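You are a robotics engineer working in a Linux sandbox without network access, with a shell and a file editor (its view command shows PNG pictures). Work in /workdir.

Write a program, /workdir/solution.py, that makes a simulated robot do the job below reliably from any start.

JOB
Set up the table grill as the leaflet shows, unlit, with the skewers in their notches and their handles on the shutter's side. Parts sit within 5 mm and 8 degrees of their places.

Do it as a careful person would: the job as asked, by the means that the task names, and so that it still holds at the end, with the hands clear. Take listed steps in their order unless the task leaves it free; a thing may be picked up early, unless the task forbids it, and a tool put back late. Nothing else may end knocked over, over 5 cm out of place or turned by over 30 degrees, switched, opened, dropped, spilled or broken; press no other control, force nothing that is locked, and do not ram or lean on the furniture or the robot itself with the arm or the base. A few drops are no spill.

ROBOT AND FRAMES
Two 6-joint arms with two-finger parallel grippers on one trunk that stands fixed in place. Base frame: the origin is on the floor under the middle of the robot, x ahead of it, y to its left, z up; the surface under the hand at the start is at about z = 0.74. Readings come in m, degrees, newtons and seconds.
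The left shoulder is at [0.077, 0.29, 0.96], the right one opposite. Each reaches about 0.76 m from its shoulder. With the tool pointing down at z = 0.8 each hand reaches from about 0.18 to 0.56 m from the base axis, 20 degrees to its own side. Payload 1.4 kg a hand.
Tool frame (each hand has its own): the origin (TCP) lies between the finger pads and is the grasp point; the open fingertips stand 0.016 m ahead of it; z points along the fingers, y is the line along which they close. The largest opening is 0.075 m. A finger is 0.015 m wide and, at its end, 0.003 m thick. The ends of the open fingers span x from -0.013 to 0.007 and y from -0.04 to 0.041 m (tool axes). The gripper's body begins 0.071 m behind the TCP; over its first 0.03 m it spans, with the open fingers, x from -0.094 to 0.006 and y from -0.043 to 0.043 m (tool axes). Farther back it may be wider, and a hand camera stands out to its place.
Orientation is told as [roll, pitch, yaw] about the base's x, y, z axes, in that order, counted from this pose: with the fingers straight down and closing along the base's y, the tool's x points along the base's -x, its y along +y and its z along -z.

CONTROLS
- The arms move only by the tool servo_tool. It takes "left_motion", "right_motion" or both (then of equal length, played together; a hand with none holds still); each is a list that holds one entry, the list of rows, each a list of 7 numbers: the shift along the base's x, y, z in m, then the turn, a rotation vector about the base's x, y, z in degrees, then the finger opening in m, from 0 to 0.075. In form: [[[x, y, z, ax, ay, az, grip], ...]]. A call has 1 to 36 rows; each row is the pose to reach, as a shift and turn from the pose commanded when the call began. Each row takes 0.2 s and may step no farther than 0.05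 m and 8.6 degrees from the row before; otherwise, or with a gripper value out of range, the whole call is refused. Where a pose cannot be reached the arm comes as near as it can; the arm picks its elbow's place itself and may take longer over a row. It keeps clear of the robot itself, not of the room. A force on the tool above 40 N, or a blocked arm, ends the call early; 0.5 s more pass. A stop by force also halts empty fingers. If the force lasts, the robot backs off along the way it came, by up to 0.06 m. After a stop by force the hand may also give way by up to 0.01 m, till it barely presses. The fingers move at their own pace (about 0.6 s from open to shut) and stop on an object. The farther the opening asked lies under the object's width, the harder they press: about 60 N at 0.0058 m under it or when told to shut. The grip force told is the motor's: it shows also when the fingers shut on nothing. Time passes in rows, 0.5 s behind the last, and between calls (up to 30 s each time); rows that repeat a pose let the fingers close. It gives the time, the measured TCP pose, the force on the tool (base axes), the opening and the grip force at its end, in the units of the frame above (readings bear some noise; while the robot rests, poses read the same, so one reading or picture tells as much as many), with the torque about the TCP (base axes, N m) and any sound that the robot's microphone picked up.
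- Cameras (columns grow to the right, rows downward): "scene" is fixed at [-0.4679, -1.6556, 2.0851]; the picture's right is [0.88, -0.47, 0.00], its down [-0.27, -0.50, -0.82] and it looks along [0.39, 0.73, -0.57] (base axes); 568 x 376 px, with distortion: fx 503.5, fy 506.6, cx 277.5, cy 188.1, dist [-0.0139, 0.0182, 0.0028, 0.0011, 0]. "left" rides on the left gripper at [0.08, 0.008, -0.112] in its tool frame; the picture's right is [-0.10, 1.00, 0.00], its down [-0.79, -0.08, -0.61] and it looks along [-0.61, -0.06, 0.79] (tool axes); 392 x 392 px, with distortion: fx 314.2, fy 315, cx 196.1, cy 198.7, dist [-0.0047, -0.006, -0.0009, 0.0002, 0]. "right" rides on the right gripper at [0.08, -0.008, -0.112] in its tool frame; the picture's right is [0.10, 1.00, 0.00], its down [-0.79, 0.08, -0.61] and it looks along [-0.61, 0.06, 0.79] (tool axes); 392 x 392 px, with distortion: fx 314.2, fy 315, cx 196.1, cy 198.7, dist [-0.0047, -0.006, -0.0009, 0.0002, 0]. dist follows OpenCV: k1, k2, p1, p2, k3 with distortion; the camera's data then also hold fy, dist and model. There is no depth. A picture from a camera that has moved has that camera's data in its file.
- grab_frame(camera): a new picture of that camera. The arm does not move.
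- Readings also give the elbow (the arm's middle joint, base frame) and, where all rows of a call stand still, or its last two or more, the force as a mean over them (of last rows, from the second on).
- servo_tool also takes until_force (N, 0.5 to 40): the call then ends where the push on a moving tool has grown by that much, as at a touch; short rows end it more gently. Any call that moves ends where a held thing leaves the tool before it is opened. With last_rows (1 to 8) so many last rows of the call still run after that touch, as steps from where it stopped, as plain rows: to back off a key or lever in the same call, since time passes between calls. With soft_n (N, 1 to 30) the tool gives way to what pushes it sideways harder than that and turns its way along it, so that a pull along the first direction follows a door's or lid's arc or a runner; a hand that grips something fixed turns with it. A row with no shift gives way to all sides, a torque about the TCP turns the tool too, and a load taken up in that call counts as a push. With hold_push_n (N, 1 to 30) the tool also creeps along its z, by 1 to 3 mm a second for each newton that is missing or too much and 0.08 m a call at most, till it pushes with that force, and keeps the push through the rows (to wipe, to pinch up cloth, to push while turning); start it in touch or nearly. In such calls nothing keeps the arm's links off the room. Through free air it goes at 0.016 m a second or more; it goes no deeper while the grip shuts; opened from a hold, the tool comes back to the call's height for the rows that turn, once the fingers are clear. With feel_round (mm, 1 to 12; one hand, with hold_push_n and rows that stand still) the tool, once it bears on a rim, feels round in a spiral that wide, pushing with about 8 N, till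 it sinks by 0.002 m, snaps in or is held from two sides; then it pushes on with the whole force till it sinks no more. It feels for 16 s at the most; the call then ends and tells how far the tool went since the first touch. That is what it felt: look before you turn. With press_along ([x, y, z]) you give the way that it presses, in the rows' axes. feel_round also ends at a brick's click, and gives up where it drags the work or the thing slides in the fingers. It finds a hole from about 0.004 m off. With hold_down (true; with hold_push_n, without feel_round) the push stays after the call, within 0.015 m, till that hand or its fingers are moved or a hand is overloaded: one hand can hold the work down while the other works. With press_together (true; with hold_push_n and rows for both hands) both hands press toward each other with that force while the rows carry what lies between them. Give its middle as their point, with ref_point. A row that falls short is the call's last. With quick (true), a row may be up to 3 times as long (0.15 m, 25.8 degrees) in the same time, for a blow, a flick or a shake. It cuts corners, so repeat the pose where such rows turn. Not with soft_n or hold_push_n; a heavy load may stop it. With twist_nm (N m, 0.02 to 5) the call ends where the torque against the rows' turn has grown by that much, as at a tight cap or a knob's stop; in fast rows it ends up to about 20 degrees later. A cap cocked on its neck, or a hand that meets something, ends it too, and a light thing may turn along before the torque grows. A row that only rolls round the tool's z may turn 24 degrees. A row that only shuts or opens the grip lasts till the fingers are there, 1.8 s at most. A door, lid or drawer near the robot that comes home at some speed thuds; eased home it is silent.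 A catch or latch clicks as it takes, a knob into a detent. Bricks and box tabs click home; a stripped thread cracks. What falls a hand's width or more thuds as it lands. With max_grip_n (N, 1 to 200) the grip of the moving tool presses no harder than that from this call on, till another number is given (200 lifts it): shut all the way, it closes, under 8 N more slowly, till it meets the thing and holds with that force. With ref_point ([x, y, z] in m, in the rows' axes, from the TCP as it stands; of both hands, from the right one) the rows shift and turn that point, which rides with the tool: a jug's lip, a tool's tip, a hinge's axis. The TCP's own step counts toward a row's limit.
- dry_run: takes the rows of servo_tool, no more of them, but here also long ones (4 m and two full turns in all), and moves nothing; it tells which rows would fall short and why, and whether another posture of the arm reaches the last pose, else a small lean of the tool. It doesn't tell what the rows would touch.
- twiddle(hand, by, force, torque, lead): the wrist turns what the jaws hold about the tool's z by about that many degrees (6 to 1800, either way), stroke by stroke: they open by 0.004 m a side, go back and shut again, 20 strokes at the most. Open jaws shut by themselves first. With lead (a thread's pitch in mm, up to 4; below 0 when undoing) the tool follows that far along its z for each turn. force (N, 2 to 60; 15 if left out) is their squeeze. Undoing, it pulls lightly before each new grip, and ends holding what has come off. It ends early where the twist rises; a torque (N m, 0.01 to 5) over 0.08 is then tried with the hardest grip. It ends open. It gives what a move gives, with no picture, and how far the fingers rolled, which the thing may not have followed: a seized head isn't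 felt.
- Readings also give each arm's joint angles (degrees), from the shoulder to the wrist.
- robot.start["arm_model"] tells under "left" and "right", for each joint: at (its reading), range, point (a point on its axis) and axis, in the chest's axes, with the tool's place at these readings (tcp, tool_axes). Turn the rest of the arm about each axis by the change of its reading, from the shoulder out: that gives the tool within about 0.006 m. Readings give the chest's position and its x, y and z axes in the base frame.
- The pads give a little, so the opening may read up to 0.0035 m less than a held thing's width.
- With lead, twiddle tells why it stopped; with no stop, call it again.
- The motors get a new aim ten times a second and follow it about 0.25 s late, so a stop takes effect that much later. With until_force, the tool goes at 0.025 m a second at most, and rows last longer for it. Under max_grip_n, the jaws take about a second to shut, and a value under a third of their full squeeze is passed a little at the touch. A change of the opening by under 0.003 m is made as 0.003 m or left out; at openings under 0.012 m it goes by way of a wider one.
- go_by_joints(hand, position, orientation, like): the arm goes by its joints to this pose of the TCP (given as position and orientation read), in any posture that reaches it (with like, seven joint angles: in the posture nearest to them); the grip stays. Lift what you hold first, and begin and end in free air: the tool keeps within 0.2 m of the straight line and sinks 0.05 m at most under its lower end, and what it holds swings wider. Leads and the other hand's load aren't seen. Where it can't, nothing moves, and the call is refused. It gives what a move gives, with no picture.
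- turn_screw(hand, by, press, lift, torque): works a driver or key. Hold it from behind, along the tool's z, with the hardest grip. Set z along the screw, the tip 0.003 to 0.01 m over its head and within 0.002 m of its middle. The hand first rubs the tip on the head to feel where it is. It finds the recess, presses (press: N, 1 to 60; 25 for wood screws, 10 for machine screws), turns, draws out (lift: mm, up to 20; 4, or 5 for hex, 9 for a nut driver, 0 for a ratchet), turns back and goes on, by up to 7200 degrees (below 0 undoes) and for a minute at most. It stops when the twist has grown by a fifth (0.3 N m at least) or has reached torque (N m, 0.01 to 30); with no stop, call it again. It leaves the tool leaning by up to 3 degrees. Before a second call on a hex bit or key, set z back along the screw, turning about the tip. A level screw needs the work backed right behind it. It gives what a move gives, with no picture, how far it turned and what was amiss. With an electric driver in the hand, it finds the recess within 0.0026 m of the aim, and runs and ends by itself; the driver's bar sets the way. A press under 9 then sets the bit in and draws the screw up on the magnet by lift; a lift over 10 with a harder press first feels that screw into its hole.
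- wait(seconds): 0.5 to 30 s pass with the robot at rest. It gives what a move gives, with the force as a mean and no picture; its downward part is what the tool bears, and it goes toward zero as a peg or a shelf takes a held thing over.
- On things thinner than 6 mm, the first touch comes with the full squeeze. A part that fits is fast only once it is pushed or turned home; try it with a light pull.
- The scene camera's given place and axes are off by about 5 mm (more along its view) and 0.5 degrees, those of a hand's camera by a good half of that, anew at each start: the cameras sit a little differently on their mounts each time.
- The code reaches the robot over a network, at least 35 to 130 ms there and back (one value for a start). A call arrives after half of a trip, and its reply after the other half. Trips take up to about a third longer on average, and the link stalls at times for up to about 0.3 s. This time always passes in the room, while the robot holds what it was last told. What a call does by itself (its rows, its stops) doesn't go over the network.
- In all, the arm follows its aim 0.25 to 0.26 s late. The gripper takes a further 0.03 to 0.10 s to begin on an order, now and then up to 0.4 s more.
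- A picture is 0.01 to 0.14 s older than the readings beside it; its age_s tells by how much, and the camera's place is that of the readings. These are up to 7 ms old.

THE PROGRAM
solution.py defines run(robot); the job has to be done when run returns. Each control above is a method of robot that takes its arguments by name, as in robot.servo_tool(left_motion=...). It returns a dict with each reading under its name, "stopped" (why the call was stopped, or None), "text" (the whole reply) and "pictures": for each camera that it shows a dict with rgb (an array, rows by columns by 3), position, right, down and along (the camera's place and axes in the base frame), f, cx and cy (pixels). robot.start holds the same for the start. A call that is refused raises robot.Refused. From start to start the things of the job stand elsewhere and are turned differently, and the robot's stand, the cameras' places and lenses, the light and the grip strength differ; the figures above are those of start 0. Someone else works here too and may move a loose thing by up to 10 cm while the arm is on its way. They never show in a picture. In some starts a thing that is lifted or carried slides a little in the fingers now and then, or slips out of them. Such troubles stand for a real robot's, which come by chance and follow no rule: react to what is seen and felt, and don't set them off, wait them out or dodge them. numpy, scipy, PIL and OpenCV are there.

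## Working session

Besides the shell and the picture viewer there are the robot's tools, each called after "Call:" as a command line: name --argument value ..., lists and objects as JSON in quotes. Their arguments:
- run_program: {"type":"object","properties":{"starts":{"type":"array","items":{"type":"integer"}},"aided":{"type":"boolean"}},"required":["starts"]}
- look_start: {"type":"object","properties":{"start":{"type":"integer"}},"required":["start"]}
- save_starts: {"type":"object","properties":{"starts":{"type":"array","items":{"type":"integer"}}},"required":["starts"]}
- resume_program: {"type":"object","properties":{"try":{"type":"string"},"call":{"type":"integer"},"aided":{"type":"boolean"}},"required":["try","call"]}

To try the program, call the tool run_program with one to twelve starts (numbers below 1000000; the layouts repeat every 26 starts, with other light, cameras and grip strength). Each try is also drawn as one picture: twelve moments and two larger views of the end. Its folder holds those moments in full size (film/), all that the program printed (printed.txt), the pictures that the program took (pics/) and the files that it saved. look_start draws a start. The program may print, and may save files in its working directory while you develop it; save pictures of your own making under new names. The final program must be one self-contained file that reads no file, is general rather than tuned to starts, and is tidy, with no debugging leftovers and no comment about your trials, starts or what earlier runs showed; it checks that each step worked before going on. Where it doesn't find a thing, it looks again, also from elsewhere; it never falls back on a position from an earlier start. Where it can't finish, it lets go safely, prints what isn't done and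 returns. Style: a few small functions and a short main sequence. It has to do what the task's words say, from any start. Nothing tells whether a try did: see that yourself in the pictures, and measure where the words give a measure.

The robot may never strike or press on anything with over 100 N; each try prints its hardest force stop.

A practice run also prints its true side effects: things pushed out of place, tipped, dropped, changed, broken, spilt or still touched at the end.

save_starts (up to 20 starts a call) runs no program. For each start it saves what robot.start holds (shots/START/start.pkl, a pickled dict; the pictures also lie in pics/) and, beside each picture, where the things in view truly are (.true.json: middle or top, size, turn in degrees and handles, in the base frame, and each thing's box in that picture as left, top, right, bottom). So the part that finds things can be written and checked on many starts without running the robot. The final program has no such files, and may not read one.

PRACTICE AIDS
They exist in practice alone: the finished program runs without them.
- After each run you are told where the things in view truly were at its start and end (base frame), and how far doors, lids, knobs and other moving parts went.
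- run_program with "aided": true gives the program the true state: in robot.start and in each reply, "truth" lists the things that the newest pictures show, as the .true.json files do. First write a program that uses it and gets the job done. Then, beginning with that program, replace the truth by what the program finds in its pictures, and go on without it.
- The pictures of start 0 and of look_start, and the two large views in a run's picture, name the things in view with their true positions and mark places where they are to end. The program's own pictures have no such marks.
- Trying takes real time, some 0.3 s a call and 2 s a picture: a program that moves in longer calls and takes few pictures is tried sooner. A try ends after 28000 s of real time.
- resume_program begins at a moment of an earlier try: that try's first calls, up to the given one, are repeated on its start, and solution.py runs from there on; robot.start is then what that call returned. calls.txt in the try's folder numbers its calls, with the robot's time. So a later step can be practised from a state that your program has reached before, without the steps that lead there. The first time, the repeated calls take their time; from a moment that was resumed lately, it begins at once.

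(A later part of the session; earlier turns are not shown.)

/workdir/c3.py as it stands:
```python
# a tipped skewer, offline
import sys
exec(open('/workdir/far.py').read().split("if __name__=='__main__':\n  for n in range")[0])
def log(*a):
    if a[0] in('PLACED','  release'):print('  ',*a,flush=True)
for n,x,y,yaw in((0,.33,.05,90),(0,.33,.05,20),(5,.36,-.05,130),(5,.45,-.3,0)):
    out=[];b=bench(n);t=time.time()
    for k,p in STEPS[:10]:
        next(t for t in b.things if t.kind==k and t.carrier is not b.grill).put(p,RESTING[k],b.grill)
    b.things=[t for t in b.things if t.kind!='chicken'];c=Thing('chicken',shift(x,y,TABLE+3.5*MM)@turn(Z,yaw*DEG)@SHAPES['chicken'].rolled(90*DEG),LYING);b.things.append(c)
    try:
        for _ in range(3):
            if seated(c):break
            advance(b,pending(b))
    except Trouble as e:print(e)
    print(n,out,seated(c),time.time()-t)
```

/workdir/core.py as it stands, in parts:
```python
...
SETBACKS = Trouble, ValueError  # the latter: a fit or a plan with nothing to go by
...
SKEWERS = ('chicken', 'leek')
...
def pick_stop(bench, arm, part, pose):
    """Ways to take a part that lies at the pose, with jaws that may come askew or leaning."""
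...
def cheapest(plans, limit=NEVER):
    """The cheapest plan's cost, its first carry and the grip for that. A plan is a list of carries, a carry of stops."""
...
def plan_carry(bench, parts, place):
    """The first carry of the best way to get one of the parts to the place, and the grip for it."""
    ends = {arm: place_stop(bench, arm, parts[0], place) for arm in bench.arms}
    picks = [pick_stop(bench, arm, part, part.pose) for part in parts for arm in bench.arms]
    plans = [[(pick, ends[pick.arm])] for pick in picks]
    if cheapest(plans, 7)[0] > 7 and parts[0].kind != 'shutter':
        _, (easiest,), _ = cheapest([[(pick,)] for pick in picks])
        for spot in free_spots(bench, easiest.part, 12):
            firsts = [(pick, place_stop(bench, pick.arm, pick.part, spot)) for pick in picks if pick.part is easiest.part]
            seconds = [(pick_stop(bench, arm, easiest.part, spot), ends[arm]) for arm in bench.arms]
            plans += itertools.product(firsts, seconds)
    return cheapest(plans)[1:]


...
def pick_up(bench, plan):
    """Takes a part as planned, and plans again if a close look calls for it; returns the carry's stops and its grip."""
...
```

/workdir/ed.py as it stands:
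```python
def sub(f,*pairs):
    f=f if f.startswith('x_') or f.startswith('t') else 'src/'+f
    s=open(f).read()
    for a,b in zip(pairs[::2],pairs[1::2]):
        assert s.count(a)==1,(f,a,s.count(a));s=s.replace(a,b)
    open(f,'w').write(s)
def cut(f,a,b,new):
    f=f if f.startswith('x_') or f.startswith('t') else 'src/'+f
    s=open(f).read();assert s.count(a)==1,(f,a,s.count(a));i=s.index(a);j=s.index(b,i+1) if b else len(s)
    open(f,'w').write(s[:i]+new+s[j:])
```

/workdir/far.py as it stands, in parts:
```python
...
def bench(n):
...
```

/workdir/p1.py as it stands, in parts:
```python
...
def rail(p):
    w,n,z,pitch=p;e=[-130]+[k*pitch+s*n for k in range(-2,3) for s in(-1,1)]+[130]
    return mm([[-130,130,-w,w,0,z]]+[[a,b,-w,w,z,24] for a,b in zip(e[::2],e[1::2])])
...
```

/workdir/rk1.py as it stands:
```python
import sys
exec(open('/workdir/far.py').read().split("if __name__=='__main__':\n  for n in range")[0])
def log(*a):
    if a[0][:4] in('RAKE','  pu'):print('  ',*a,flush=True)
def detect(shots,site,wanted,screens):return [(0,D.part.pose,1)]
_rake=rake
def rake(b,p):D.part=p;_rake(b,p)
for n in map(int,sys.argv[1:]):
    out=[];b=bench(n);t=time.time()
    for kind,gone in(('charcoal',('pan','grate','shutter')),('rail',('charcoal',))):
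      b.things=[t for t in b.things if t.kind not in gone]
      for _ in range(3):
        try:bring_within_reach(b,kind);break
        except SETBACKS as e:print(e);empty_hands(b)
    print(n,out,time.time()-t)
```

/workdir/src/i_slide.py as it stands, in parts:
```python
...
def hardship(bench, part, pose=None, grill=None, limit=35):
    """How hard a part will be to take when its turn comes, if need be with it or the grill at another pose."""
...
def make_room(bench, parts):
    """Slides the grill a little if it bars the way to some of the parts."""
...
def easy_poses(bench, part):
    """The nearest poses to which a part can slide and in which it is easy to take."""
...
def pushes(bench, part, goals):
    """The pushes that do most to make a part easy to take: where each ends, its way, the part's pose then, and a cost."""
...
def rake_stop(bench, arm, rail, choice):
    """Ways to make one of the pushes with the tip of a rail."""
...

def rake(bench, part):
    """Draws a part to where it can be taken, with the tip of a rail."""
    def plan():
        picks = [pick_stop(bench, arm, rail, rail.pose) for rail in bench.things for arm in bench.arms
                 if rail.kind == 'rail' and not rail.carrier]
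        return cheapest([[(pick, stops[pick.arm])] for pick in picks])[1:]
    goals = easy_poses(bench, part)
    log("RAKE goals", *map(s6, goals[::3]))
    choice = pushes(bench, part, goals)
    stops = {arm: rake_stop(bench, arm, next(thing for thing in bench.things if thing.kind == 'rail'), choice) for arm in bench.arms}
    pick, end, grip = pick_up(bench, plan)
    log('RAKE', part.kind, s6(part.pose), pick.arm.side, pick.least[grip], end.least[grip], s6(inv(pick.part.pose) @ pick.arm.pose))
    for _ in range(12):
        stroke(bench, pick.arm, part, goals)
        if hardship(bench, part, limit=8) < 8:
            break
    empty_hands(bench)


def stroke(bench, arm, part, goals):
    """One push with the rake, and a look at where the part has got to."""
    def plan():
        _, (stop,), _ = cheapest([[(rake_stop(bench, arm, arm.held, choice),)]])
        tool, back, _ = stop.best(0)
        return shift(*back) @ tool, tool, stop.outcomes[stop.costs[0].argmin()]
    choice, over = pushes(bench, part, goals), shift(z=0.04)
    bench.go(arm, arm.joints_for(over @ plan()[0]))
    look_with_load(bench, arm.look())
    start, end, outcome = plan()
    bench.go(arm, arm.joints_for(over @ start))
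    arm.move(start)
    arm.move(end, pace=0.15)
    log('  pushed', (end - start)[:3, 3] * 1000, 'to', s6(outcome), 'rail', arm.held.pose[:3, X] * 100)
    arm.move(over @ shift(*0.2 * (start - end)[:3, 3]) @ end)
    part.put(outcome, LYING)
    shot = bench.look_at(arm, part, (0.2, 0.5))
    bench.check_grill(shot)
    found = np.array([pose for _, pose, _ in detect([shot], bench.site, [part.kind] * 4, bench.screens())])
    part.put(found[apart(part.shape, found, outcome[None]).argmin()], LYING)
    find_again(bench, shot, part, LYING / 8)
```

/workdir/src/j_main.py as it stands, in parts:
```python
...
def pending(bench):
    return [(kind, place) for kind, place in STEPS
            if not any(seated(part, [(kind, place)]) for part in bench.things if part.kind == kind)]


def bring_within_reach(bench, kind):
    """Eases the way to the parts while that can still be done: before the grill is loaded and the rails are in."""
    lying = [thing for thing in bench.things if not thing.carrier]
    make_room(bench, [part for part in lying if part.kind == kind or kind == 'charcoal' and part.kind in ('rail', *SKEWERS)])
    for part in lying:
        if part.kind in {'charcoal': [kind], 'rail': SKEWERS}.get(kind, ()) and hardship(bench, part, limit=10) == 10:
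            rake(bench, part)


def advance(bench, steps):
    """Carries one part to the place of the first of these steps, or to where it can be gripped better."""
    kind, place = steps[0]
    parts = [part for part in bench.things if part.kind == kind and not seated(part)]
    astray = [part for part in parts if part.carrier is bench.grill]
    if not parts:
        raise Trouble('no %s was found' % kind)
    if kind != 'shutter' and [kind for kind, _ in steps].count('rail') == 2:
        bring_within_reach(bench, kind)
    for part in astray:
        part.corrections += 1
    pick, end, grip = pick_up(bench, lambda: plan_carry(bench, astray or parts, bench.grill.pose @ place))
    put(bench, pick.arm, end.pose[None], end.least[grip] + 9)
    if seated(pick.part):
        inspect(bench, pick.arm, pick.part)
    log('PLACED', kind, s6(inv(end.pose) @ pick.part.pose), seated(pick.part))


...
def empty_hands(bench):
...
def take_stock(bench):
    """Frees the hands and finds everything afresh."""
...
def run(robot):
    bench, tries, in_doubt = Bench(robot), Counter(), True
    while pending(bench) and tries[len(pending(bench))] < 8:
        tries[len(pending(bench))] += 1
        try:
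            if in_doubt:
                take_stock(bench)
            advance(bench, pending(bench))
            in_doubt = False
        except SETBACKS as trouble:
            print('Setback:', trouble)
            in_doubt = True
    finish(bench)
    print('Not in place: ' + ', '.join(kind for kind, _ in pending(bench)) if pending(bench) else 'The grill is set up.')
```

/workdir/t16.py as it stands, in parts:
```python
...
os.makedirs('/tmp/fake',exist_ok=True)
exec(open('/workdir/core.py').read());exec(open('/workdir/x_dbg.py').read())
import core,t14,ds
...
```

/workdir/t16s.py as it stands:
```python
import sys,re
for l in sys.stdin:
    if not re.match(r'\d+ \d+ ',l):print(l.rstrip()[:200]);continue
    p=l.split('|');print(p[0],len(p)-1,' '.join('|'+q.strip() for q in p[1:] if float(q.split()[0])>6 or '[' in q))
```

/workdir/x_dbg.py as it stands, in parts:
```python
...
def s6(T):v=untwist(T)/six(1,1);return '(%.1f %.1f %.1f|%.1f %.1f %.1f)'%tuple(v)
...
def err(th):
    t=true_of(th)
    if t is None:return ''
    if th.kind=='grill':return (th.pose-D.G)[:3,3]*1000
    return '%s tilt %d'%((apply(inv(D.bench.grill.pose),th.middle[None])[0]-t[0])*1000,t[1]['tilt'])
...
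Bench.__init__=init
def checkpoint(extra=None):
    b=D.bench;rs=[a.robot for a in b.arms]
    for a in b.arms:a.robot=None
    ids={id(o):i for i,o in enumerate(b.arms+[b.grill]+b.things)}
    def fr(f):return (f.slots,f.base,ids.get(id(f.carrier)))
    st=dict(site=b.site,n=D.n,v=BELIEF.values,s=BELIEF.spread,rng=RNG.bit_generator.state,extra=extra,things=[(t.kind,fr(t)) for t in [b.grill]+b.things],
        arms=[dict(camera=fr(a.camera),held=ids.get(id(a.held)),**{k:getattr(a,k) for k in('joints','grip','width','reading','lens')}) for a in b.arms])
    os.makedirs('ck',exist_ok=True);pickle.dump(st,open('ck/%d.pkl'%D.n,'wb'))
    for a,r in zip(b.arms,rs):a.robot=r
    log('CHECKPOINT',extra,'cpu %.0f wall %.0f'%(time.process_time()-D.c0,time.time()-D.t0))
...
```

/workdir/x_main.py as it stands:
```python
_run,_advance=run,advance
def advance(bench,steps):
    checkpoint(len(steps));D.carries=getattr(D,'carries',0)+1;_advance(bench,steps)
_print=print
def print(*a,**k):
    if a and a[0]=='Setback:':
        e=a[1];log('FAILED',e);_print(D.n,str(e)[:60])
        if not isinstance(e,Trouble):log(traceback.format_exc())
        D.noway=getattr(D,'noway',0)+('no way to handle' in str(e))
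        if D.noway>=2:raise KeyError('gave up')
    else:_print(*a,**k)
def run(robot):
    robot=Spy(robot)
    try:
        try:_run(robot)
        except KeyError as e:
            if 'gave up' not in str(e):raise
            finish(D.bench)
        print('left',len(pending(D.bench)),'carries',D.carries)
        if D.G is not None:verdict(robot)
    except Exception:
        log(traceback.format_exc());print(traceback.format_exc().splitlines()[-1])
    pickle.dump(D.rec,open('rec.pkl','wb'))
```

```bash
cd /workdir; export OMP_NUM_THREADS=1; sed -i 's/^for n,x,y,yaw in.*/for n,x,y,yaw in((5,.45,-.3,180),(5,.40,-.28,0),(5,.40,-.28,180),(5,.40,-.28,90),(5,.40,-.28,-90),(5,.33,0,0)):/; s/^    try:$/    print(x,y,yaw,elbow_room(c.shape,c.pose[None],b.obstacles(b.arms[0],c)),hardship(b,c))\n    try:/' c3.py; python c3.py | grep -v "^  "
```

```text
0.45 -0.3 180 [-0.014] 35.0
no way to handle the chicken
5 [] False 4.035801410675049
0.4 -0.28 0 [0.005] 35.0
no way to handle the chicken
5 [] False 4.034919738769531
0.4 -0.28 180 [0.005] 11.212362
5 ['|15.4', 'chi l11.3', '|0.0', 'chi l0.0'] True 7.8130669593811035
0.4 -0.28 90 [-0.017] 3.0
5 ['|14.4', 'chi r3.0', '|3.6', 'chi l3.1'] True 10.615349292755127
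0.4 -0.28 -90 [-0.015] 3.0
5 ['|13.1', 'chi r4.7', '|0.1', 'chi l0.1'] True 10.10116982460022
0.33 0 0 [0.029] 3.0
5 ['|14.8', 'chi l5.5', '|1.0', 'chi l0.7'] True 11.81125259399414
```

```bash
cd /workdir; export OMP_NUM_THREADS=1; cat > /tmp/e.py <<'EOF'
from ed import *
cut('j_main.py','def bring_within_reach','    parts = [part for part in bench.things if part.kind == kind and not seated','''def bring_within_reach(bench, kind):
    """Eases the way to the parts while that can still be done: before the grill is loaded and the rails are in."""
    lying = [thing for thing in bench.things if not thing.carrier]
    make_room(bench, [part for part in lying if part.kind == kind or kind == 'charcoal' and part.kind in ('rail', *SKEWERS)])
    wanted = [part for part in lying if part.kind in {'charcoal': [kind], 'rail': SKEWERS}.get(kind, ())]
    far = [part for part in wanted if hardship(bench, part, limit=10) == 10]
    for part in far if kind == 'rail' or far == wanted else ():
        rake(bench, part)


def advance(bench, steps):
    """Carries one part to the place of the first of these steps, or to where it can be gripped better."""
    kind, place = steps[0]
''')
sub('j_main.py',"    if kind != 'shutter' and [kind for kind, _ in steps].count('rail') == 2:","    if kind != 'shutter' and not astray and [kind for kind, _ in steps].count('rail') == 2:")
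cut('j_main.py','    while pending(bench) and','        except SETBACKS as trouble','''    while (steps := pending(bench)) and tries[len(steps)] < 16:
        tries[len(steps)] += 1
        try:
            if in_doubt:
                take_stock(bench)
            else:
                advance(bench, steps)
            in_doubt = False
''')
cut('i_slide.py','def rake(bench','def stroke','''def rake(bench, part):
    """Draws a part to where it can be taken, with the tip of a rail, if there is a way to do that."""
    def plan():
        picks = [pick_stop(bench, arm, rail, rail.pose) for rail in rails for arm in bench.arms]
        return cheapest([[(pick, rake_stop(bench, pick.arm, pick.part, choice))] for pick in picks])[1:]
    rails = [thing for thing in bench.things if thing.kind == 'rail']
    try:
        goals = easy_poses(bench, part)
        log("RAKE goals", *map(s6, goals[::3]))
        choice = pushes(bench, part, goals)
        plan()
    except SETBACKS:
        log('RAKE impossible')
        return
    pick, end, grip = pick_up(bench, plan)
    log('RAKE', part.kind, s6(part.pose), pick.arm.side, pick.least[grip], end.least[grip], s6(inv(pick.part.pose) @ pick.arm.pose))
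    for _ in range(12):
        stroke(bench, pick.arm, part, goals)
        if hardship(bench, part, limit=8) < 8:
            break
    empty_hands(bench)


''')
sub('x_dbg.py',"def checkpoint(extra","""_stroke=stroke
def stroke(bench,arm,part,goals):
    _stroke(bench,arm,part,goals);log('  pushed ->',s6(part.pose),'err',err(part),'rail',s6(inv(arm.pose)@arm.held.pose))
def checkpoint(extra""")
EOF
PYTHONPATH=. python /tmp/e.py; python build.py; sed -i "s/if a\[0\]\[:4\] in('RAKE','  pu')/if a[0][:4]=='RAKE' or a[0]=='  pushed'/; s/^      b.things=\[t for t in b.things if t.kind not in gone\]/      b.things=[t for t in b.things if t.kind not in gone and not(t.kind=='charcoal' and t.middle[0]<.72)]/" rk1.py; (timeout 570 python rk1.py 16 8 > /tmp/o1 2>&1 &  timeout 570 python rk1.py 23 > /tmp/o2 2>&1; wait); cat /tmp/o1 /tmp/o2
```

```text
   RAKE goals (743.9 200.9 740.0|0.0 0.0 173.5) (749.7 224.3 740.0|0.0 0.0 139.1) (726.0 320.3 740.0|0.0 0.0 144.7)
   RAKE charcoal (751.0 72.0 740.0|0.0 0.0 142.0) left 0.0 2.0408163 (-21.5 0.0 29.0|-0.0 180.0 -0.0)
     pushed [18.734 69.52   0.   ] to (763.9 120.0 740.0|0.0 0.0 151.3) rail [-13.314 -48.195  86.603]
     pushed [ 7.25  71.634  0.   ] to (769.0 169.5 740.0|0.0 0.0 160.6) rail [ -9.987 -48.992  86.603]
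     pushed [-4.424 71.864  0.   ] to (766.0 217.1 740.0|0.0 0.0 133.1) rail [-19.133 -46.195  86.603]
zero-size array to reduction operation minimum which has no identity
   RAKE goals (753.7 245.8 740.0|0.0 0.0 140.7) (749.5 256.6 740.0|0.0 0.0 135.6) (750.6 257.3 740.0|0.0 0.0 138.5)
   RAKE leek (784.3 257.3 740.0|0.0 0.0 106.0) left 0.0625 3.3534067 (20.6 0.0 28.9|-0.0 170.0 0.0)
     pushed [-40.458 -32.667   0.   ] to (772.7 247.9 740.0|0.0 0.0 145.1) rail [ -2.029 -49.959  86.603]
16 ['rai l0.0', 'rai l0.1'] 218.1691336631775
   RAKE goals (763.1 300.3 740.0|0.0 0.0 -0.0) (746.4 314.9 740.0|0.0 0.0 -25.9) (764.9 324.2 740.0|0.0 0.0 -2.8)
   RAKE chicken (752.7 141.2 740.0|0.0 0.0 -81.0) left 0.765625 0.5187486 (-27.9 0.0 27.3|-0.0 145.0 0.0)
     pushed [-11.263  71.114   0.   ] to (744.8 190.6 740.0|0.0 0.0 -81.0) rail [ 70.245 -68.069 -20.791]
     pushed [-8.135 51.36   0.   ] to (740.1 220.2 740.0|0.0 0.0 -81.0) rail [ 87.264 -44.189 -20.791]
     pushed [-8.135 51.36   0.   ] to (735.5 249.9 740.0|0.0 0.0 -81.0) rail [ 96.46  -16.222 -20.791]
     pushed [17.319 69.886  0.   ] to (740.5 270.4 740.0|0.0 0.0 -16.7) rail [ 30.855 -67.606 -66.913]
8 ['rai l0.8'] 123.40379786491394
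   RAKE goals (740.0 -94.3 740.0|0.0 0.0 14.9) (733.2 -97.8 740.0|0.0 0.0 13.2) (716.5 -97.6 740.0|0.0 0.0 44.2)
   RAKE charcoal (763.0 41.0 740.0|0.0 0.0 73.0) left 0.78125 3.5970142 (-27.1 0.0 27.8|175.7 -0.0 39.0)
     pushed [-15.203 -49.728   0.   ] to (754.2 12.3 740.0|0.0 0.0 73.0) rail [ 18.212 -96.104 -20.791]
     pushed [-21.051 -68.854   0.   ] to (739.6 -35.5 740.0|0.0 0.0 73.0) rail [ 10.923 -89.97  -42.262]
     pushed [-21.051 -68.854   0.   ] to (725.0 -83.3 740.0|0.0 0.0 73.0) rail [  5.007 -90.492 -42.262]
     pushed [  3.815 -36.803   0.   ] to (726.0 -92.8 740.0|0.0 0.0 54.2) rail [  3.519 -90.562 -42.262]
   RAKE goals (751.9 259.6 740.0|0.0 0.0 131.9) (750.8 254.8 740.0|0.0 0.0 149.7) (741.4 224.3 740.0|0.0 0.0 156.5)
   RAKE leek (769.0 257.3 740.0|0.0 0.0 107.0) left 1.0 0.5102041 (-28.7 0.0 26.7|-0.0 140.0 0.0)
     pushed [-49.728 -15.203   0.   ] to (750.3 251.5 740.0|0.0 0.0 144.2) rail [ 65.884 -72.298 -20.791]
23 ['rai l0.8', 'rai l1.0'] 199.02132749557495
```

```bash
cd /workdir; export OMP_NUM_THREADS=1; cat > /tmp/e.py <<'EOF'
from ed import *
sub('i_slide.py','[[(pick, rake_stop(bench, pick.arm, pick.part, choice))] for pick in picks]','[[(pick, ends[pick.arm])] for pick in picks]',
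'        choice = pushes(bench, part, goals)\n        plan()','        ends = {arm: rake_stop(bench, arm, rails[0], pushes(bench, part, goals)) for arm in bench.arms}\n        plan()')
EOF
PYTHONPATH=. python /tmp/e.py; python build.py x_dbg.py x_main.py; cp -r src /tmp/src_024; (timeout 500 python t16.py 0 11 > /tmp/o1 2>&1 &  timeout 500 python t16.py 1 24 > /tmp/o2 2>&1; wait); cat /tmp/o1 /tmp/o2 | python t16s.py
```

```text
0 63 315MB  15 |7.8 cha r5.2
11 138 365MB  18 |6.1 cha r0.0 |18.9 cha r9.7 |6.5 lee l1.9
1 130 333MB  17 |8.1 cha l7.3 |9.1 chi l4.4 |8.4 chi l4.2
24 98 333MB  16 |7.0 cha l2.5 |9.7 cha r6.6 |11.1 chi l6.6
```

Call:
run_program --starts '[94,101,86,115,93,102]' --aided true

```text
start 94: the program ran to its end; ended at 2882 s after 1529 calls; force stops 0; side effects: none; picture: runs/024_start94/film.png
truly, at the start (base frame, m): ash pan middle [0.72, -0.291, 0.752], turned -87.0 degrees; fire grate middle [0.438, -0.254, 0.752], turned -84.0 degrees; fire grate middle [0.557, -0.239, 0.752], turned -89.0 degrees; charcoal stick middle [0.448, -0.356, 0.751], turned 160.0 degrees; charcoal stick middle [0.606, -0.393, 0.751], turned 20.0 degrees; charcoal stick middle [0.494, -0.11, 0.751], turned -102.0 degrees; vent shutter middle [0.402, 0.227, 0.766], turned -109.0 degrees; skewer rail middle [0.393, 0.024, 0.752], turned -92.0 degrees; skewer rail middle [0.449, -0.024, 0.752], turned -89.0 degrees; chicken skewer middle [0.484, 0.227, 0.754], turned 2.0 degrees; leek skewer middle [0.654, 0.261, 0.754], turned 3.0 degrees; chicken skewer middle [0.532, 0.229, 0.754], turned 2.0 degrees; leek skewer middle [0.789, 0.242, 0.75], turned 16.0 degrees; chicken skewer middle [0.58, 0.231, 0.754], turned 2.0 degrees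; shutter holder middle [0.402, 0.227, 0.748], turned -109.0 degrees; drilled slat middle [0.406, -0.529, 0.75], turned 0.0 degrees
truly, at the end (base frame, m): fire grate middle [0.616, -0.094, 0.798], turned -90.0 degrees; fire grate middle [0.616, 0.019, 0.798], turned -90.0 degrees; charcoal stick middle [0.652, 0.034, 0.803], turned 95.0 degrees; charcoal stick middle [0.606, -0.393, 0.751], turned 20.0 degrees; charcoal stick middle [0.751, 0.072, 0.751], turned 142.0 degrees; charcoal stick middle [0.483, -0.25, 0.751], turned -107.0 degrees; vent shutter middle [0.546, -0.037, 0.779], turned 91.0 degrees; skewer rail middle [0.393, 0.024, 0.752], turned -92.0 degrees; skewer rail middle [0.449, -0.024, 0.752], turned -89.0 degrees; chicken skewer middle [0.484, 0.227, 0.754], turned 2.0 degrees; leek skewer middle [0.654, 0.261, 0.754], turned 3.0 degrees; chicken skewer middle [0.532, 0.229, 0.754], turned 2.0 degrees; leek skewer middle [0.789, 0.242, 0.75], turned 16.0 degrees; chicken skewer middle [0.58, 0.231, 0.754], turned 2.0 degrees; shutter holder middle [0.402, 0.227, 0.748], turned -109.0 degrees
139 the pan is not where it was
353 no way to handle the charcoal
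510 stopped in row 5 (right hand): the held thing left the tool;
653 the charcoal does not go into its place
829 the charcoal does not go into its place
998 the charcoal does not go into its place
1164 the charcoal does not go into its place
1336 the charcoal does not go into its place
1505 the charcoal does not go into its place
Not in place: charcoal, charcoal, charcoal, charcoal, rail, rail, chicken, leek, chicken, leek, chicken
left 11 carries 14
14 seen; char 133.5 52/0, char 19.2 5/0, char 198.5 -17/0, char 304.7 -70/0, chic 203.1 -88/0, chic 211.6 -88/0, chic 230.0 -88/0, leek 275.5 -87/0, leek 316.4 -74/0, rail 152.2, rail 209.2

start 101: the program ran to its end; ended at 1045 s after 533 calls; force stops 0; side effects: none; picture: runs/024_start101/film.png
truly, at the start (base frame, m): ash pan middle [0.684, -0.203, 0.752], turned -102.0 degrees; fire grate middle [0.435, -0.161, 0.752], turned -94.0 degrees; fire grate middle [0.556, -0.179, 0.752], turned -90.0 degrees; charcoal stick middle [0.441, -0.306, 0.751], turned -12.0 degrees; charcoal stick middle [0.551, -0.296, 0.751], turned 5.0 degrees; charcoal stick middle [0.763, 0.041, 0.751], turned 73.0 degrees; charcoal stick middle [0.5, 0.019, 0.751], turned -93.0 degrees; vent shutter middle [0.396, 0.329, 0.766], turned -105.0 degrees; skewer rail middle [0.387, 0.12, 0.752], turned -90.0 degrees; skewer rail middle [0.443, 0.044, 0.752], turned -82.0 degrees; chicken skewer middle [0.478, 0.316, 0.754], turned 2.0 degrees; leek skewer middle [0.622, 0.32, 0.754], turned 2.0 degrees; chicken skewer middle [0.526, 0.317, 0.754], turned 2.0 degrees; leek skewer middle [0.774, 0.241, 0.75], turned 17.0 degrees; chicken skewer middle [0.574, 0.319, 0.754], turned 2.0 degrees; drilled slat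 middle [0.406, -0.429, 0.75], turned 0.0 degrees
truly, at the end (base frame, m): ash pan middle [0.754, -0.156, 0.752], turned -101.0 degrees; fire grate middle [0.435, -0.161, 0.752], turned -94.0 degrees; fire grate middle [0.556, -0.179, 0.752], turned -90.0 degrees; charcoal stick middle [0.441, -0.306, 0.751], turned -12.0 degrees; charcoal stick middle [0.551, -0.296, 0.751], turned 5.0 degrees; charcoal stick middle [0.763, 0.041, 0.751], turned 73.0 degrees; charcoal stick middle [0.5, 0.019, 0.751], turned -93.0 degrees; vent shutter middle [0.547, 0.062, 0.779], turned 90.0 degrees; skewer rail middle [0.387, 0.12, 0.752], turned -90.0 degrees; skewer rail middle [0.443, 0.044, 0.752], turned -82.0 degrees; chicken skewer middle [0.478, 0.316, 0.754], turned 2.0 degrees; leek skewer middle [0.622, 0.32, 0.754], turned 2.0 degrees; chicken skewer middle [0.526, 0.317, 0.754], turned 2.0 degrees; leek skewer middle [0.774, 0.241, 0.75], turned 17.0 degrees; chicken skewer middle [0.574, 0.319, 0.754], turned 2.0 degrees; shutter holder middle [0.395, 0.329, 0.748], turned -106.0 degrees
69 the pan is not where it was
148 the pan is not where it was
193 the pan is not where it was
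268 the pan is not where it was
309 no way to handle the pan
351 the pan is not where it was
401 the pan is not where it was
479 the pan is not where it was
Not in place: pan, grate, grate, charcoal, charcoal, charcoal, charcoal, rail, rail, chicken, leek, chicken, leek, chicken
left 14 carries 9
15 seen; char 106.2, char 138.7 -17/0, char 310.1 -85/0, char 351.3 78/0, chic 193.1 -88/0, chic 203.4 -88/0, chic 224.4 -88/0, grat 200.6, grat 250.8, leek 233.2 -88/0, leek 240.3 -73/0, pan 260.0 -11/0, rail 156.9 8/0, rail 212.5

start 86: the program ran to its end; ended at 353 s after 172 calls; force stops 0; side effects: none; picture: runs/024_start86/film.png
truly, at the start (base frame, m): ash pan middle [0.727, -0.309, 0.752], turned -81.0 degrees; fire grate middle [0.428, -0.237, 0.752], turned -87.0 degrees; fire grate middle [0.56, -0.264, 0.752], turned -81.0 degrees; charcoal stick middle [0.415, -0.363, 0.751], turned 5.0 degrees; charcoal stick middle [0.585, -0.396, 0.751], turned -25.0 degrees; charcoal stick middle [0.509, 0.039, 0.751], turned -88.0 degrees; charcoal stick middle [0.506, -0.07, 0.751], turned -93.0 degrees; vent shutter middle [0.414, 0.271, 0.766], turned -107.0 degrees; skewer rail middle [0.402, -0.018, 0.752], turned -90.0 degrees; skewer rail middle [0.455, -0.017, 0.752], turned -85.0 degrees; chicken skewer middle [0.49, 0.225, 0.754], turned 0.0 degrees; leek skewer middle [0.609, 0.225, 0.754], turned 175.0 degrees; chicken skewer middle [0.538, 0.225, 0.754], turned 0.0 degrees; leek skewer middle [0.682, 0.225, 0.754], turned 0.0 degrees; chicken skewer middle [0.75, 0.158, 0.75], turned -171.0 degrees; shutter holder middle [0.414, 0.271, 0.748], turned -107.0 degrees
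truly, at the end (base frame, m): ash pan middle [0.769, -0.384, 0.752], turned -81.0 degrees; fire grate middle [0.428, -0.237, 0.752], turned -87.0 degrees; fire grate middle [0.56, -0.264, 0.752], turned -81.0 degrees; charcoal stick middle [0.415, -0.363, 0.751], turned 5.0 degrees; charcoal stick middle [0.585, -0.396, 0.751], turned -25.0 degrees; charcoal stick middle [0.509, 0.039, 0.751], turned -88.0 degrees; charcoal stick middle [0.506, -0.07, 0.751], turned -93.0 degrees; vent shutter middle [0.547, -0.037, 0.779], turned 90.0 degrees; skewer rail middle [0.402, -0.018, 0.752], turned -90.0 degrees; skewer rail middle [0.455, -0.017, 0.752], turned -85.0 degrees; chicken skewer middle [0.49, 0.225, 0.754], turned 0.0 degrees; leek skewer middle [0.609, 0.225, 0.754], turned 175.0 degrees; chicken skewer middle [0.538, 0.225, 0.754], turned 0.0 degrees; leek skewer middle [0.682, 0.225, 0.754], turned 0.0 degrees; chicken skewer middle [0.75, 0.158, 0.75], turned -171.0 degrees; shutter holder middle [0.413, 0.271, 0.748], turned -108.0 degrees
96 the pan is not where it was
132 no way to handle the pan
163 no way to handle the pan
left 14 carries 4
15 seen; char 100.9, char 104.0, char 306.5 65/0, char 326.7 -85/0, chic 207.2 -90/0, chic 208.1 -81/0, chic 226.3 -90/0, grat 184.9 9/0, grat 241.0, leek 237.7 85/0, leek 251.3 -90/0, pan 378.7 9/0, rail 148.2 5/0, rail 193.1

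start 115: the program ran to its end; ended at 1430 s after 667 calls; force stops 0; side effects: none; picture: runs/024_start115/film.png
truly, at the start (base frame, m): ash pan middle [0.614, -0.226, 0.752], turned -89.0 degrees; fire grate middle [0.324, -0.175, 0.752], turned -90.0 degrees; fire grate middle [0.453, -0.166, 0.752], turned -89.0 degrees; charcoal stick middle [0.333, -0.302, 0.751], turned -18.0 degrees; charcoal stick middle [0.452, -0.297, 0.751], turned -4.0 degrees; charcoal stick middle [0.388, 0.069, 0.751], turned -90.0 degrees; charcoal stick middle [0.658, -0.016, 0.751], turned 159.0 degrees; vent shutter middle [0.307, 0.322, 0.766], turned -92.0 degrees; skewer rail middle [0.298, 0.049, 0.752], turned -80.0 degrees; skewer rail middle [0.346, 0.063, 0.752], turned -90.0 degrees; chicken skewer middle [0.387, 0.335, 0.754], turned 1.0 degrees; leek skewer middle [0.74, 0.358, 0.75], turned 70.0 degrees; chicken skewer middle [0.435, 0.336, 0.754], turned 1.0 degrees; chicken skewer middle [0.483, 0.337, 0.754], turned 1.0 degrees; clay table grill middle [0.51, 0.063, 0.79], turned -90.0 degrees; shutter holder middle [0.307, 0.322, 0.748], turned -92.0 degrees
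truly, at the end (base frame, m): fire grate middle [0.51, 0.133, 0.798], turned -92.0 degrees; fire grate middle [0.506, 0.019, 0.798], turned -92.0 degrees; charcoal stick middle [0.529, 0.02, 0.803], turned 85.0 degrees; charcoal stick middle [0.531, 0.13, 0.803], turned -93.0 degrees; vent shutter middle [0.437, 0.078, 0.779], turned -92.0 degrees; skewer rail middle [0.55, 0.073, 0.839], turned 88.0 degrees; skewer rail middle [0.464, 0.077, 0.839], turned -92.0 degrees; chicken skewer middle [0.491, 0.076, 0.846], turned -93.0 degrees; leek skewer middle [0.492, 0.12, 0.846], turned -92.0 degrees; chicken skewer middle [0.494, 0.165, 0.846], turned -93.0 degrees; leek skewer middle [0.488, 0.032, 0.846], turned -92.0 degrees; chicken skewer middle [0.488, -0.011, 0.846], turned -93.0 degrees; shutter holder middle [0.307, 0.322, 0.748], turned -92.0 degrees; drilled slat middle [0.306, -0.429, 0.75], turned 0.0 degrees; drilled slat middle [0.362, -0.429, 0.75], turned 0.0 degrees; drilled slat middle [0.418, -0.429, 0.75], turned 0.0 degrees
284 something is in the way to the charcoal
343 no free way for the left arm
The grill is set up.
left 0 carries 19
15 seen; char 4.5

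start 93: the program ran to its end; ended at 1079 s after 570 calls; force stops 0; side effects: none; picture: runs/024_start93/film.png
truly, at the start (base frame, m): ash pan middle [0.6, -0.317, 0.752], turned 100.0 degrees; fire grate middle [0.33, -0.264, 0.752], turned -95.0 degrees; fire grate middle [0.469, -0.25, 0.752], turned -77.0 degrees; charcoal stick middle [0.321, -0.377, 0.751], turned 1.0 degrees; charcoal stick middle [0.461, -0.385, 0.751], turned 0.0 degrees; charcoal stick middle [0.406, -0.1, 0.751], turned -89.0 degrees; vent shutter middle [0.287, 0.147, 0.766], turned -87.0 degrees; skewer rail middle [0.301, -0.057, 0.752], turned -93.0 degrees; skewer rail middle [0.357, -0.016, 0.752], turned -85.0 degrees; chicken skewer middle [0.382, 0.252, 0.754], turned -1.0 degrees; leek skewer middle [0.655, 0.15, 0.75], turned 9.0 degrees; chicken skewer middle [0.43, 0.251, 0.754], turned -1.0 degrees; leek skewer middle [0.568, 0.291, 0.754], turned 177.0 degrees; chicken skewer middle [0.478, 0.25, 0.754], turned -1.0 degrees; shutter holder middle [0.287, 0.147, 0.748], turned -87.0 degrees; clay table grill middle [0.511, -0.037, 0.79], turned -90.0 degrees
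truly, at the end (base frame, m): fire grate middle [0.474, 0.008, 0.798], turned -71.0 degrees; fire grate middle [0.509, -0.1, 0.798], turned -72.0 degrees; charcoal stick middle [0.531, -0.092, 0.803], turned 108.0 degrees; charcoal stick middle [0.495, 0.015, 0.803], turned -72.0 degrees; vent shutter middle [0.425, -0.069, 0.779], turned -72.0 degrees; skewer rail middle [0.532, -0.033, 0.839], turned -71.0 degrees; skewer rail middle [0.45, -0.061, 0.839], turned 109.0 degrees; chicken skewer middle [0.475, -0.053, 0.846], turned -72.0 degrees; leek skewer middle [0.489, -0.094, 0.846], turned -71.0 degrees; chicken skewer middle [0.504, -0.136, 0.846], turned -71.0 degrees; leek skewer middle [0.46, -0.011, 0.846], turned -71.0 degrees; chicken skewer middle [0.447, 0.031, 0.846], turned -72.0 degrees; shutter holder middle [0.287, 0.147, 0.748], turned -87.0 degrees; drilled slat middle [0.306, -0.529, 0.75], turned 0.0 degrees; skewer platter middle [0.478, 0.249, 0.744], turned -91.0 degrees; drilled slat middle [0.362, -0.529, 0.75], turned 0.0 degrees
154 the grate is not where it was
The grill is set up.
left 0 carries 18
15 seen; char 3.9, grat 3.4

start 102: the program ran to its end; ended at 1096 s after 594 calls; force stops 0; side effects: none; picture: runs/024_start102/film.png
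truly, at the start (base frame, m): ash pan middle [0.644, -0.298, 0.752], turned 109.0 degrees; fire grate middle [0.358, -0.259, 0.752], turned -89.0 degrees; fire grate middle [0.507, -0.24, 0.752], turned -89.0 degrees; charcoal stick middle [0.334, -0.374, 0.751], turned -147.0 degrees; charcoal stick middle [0.499, -0.378, 0.751], turned 14.0 degrees; charcoal stick middle [0.653, -0.116, 0.751], turned -42.0 degrees; charcoal stick middle [0.409, -0.063, 0.751], turned -92.0 degrees; vent shutter middle [0.285, 0.136, 0.766], turned -94.0 degrees; skewer rail middle [0.297, -0.056, 0.752], turned -79.0 degrees; skewer rail middle [0.367, -0.055, 0.752], turned -89.0 degrees; chicken skewer middle [0.395, 0.27, 0.754], turned -12.0 degrees; leek skewer middle [0.52, 0.274, 0.754], turned 174.0 degrees; chicken skewer middle [0.443, 0.26, 0.754], turned -12.0 degrees; leek skewer middle [0.6, 0.265, 0.754], turned 0.0 degrees; chicken skewer middle [0.68, 0.194, 0.75], turned 1.0 degrees; shutter holder middle [0.285, 0.136, 0.748], turned -94.0 degrees
truly, at the end (base frame, m): fire grate middle [0.517, 0.002, 0.798], turned -109.0 degrees; fire grate middle [0.48, -0.105, 0.798], turned -109.0 degrees; charcoal stick middle [0.501, -0.113, 0.803], turned 71.0 degrees; charcoal stick middle [0.537, -0.007, 0.803], turned -108.0 degrees; vent shutter middle [0.431, -0.03, 0.779], turned 71.0 degrees; skewer rail middle [0.538, -0.066, 0.839], turned -109.0 degrees; skewer rail middle [0.456, -0.038, 0.839], turned -109.0 degrees; chicken skewer middle [0.479, -0.045, 0.846], turned -109.0 degrees; leek skewer middle [0.496, -0.005, 0.846], turned -110.0 degrees; chicken skewer middle [0.509, 0.036, 0.846], turned -109.0 degrees; leek skewer middle [0.468,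 -0.089, 0.846], turned -109.0 degrees; chicken skewer middle [0.451, -0.128, 0.846], turned -109.0 degrees; shutter holder middle [0.286, 0.136, 0.748], turned -93.0 degrees; drilled slat middle [0.306, -0.529, 0.75], turned 0.0 degrees; skewer platter middle [0.489, 0.249, 0.744], turned -102.0 degrees; drilled slat middle [0.362, -0.529, 0.75], turned 0.0 degrees
The grill is set up.
left 0 carries 18
14 seen;
```

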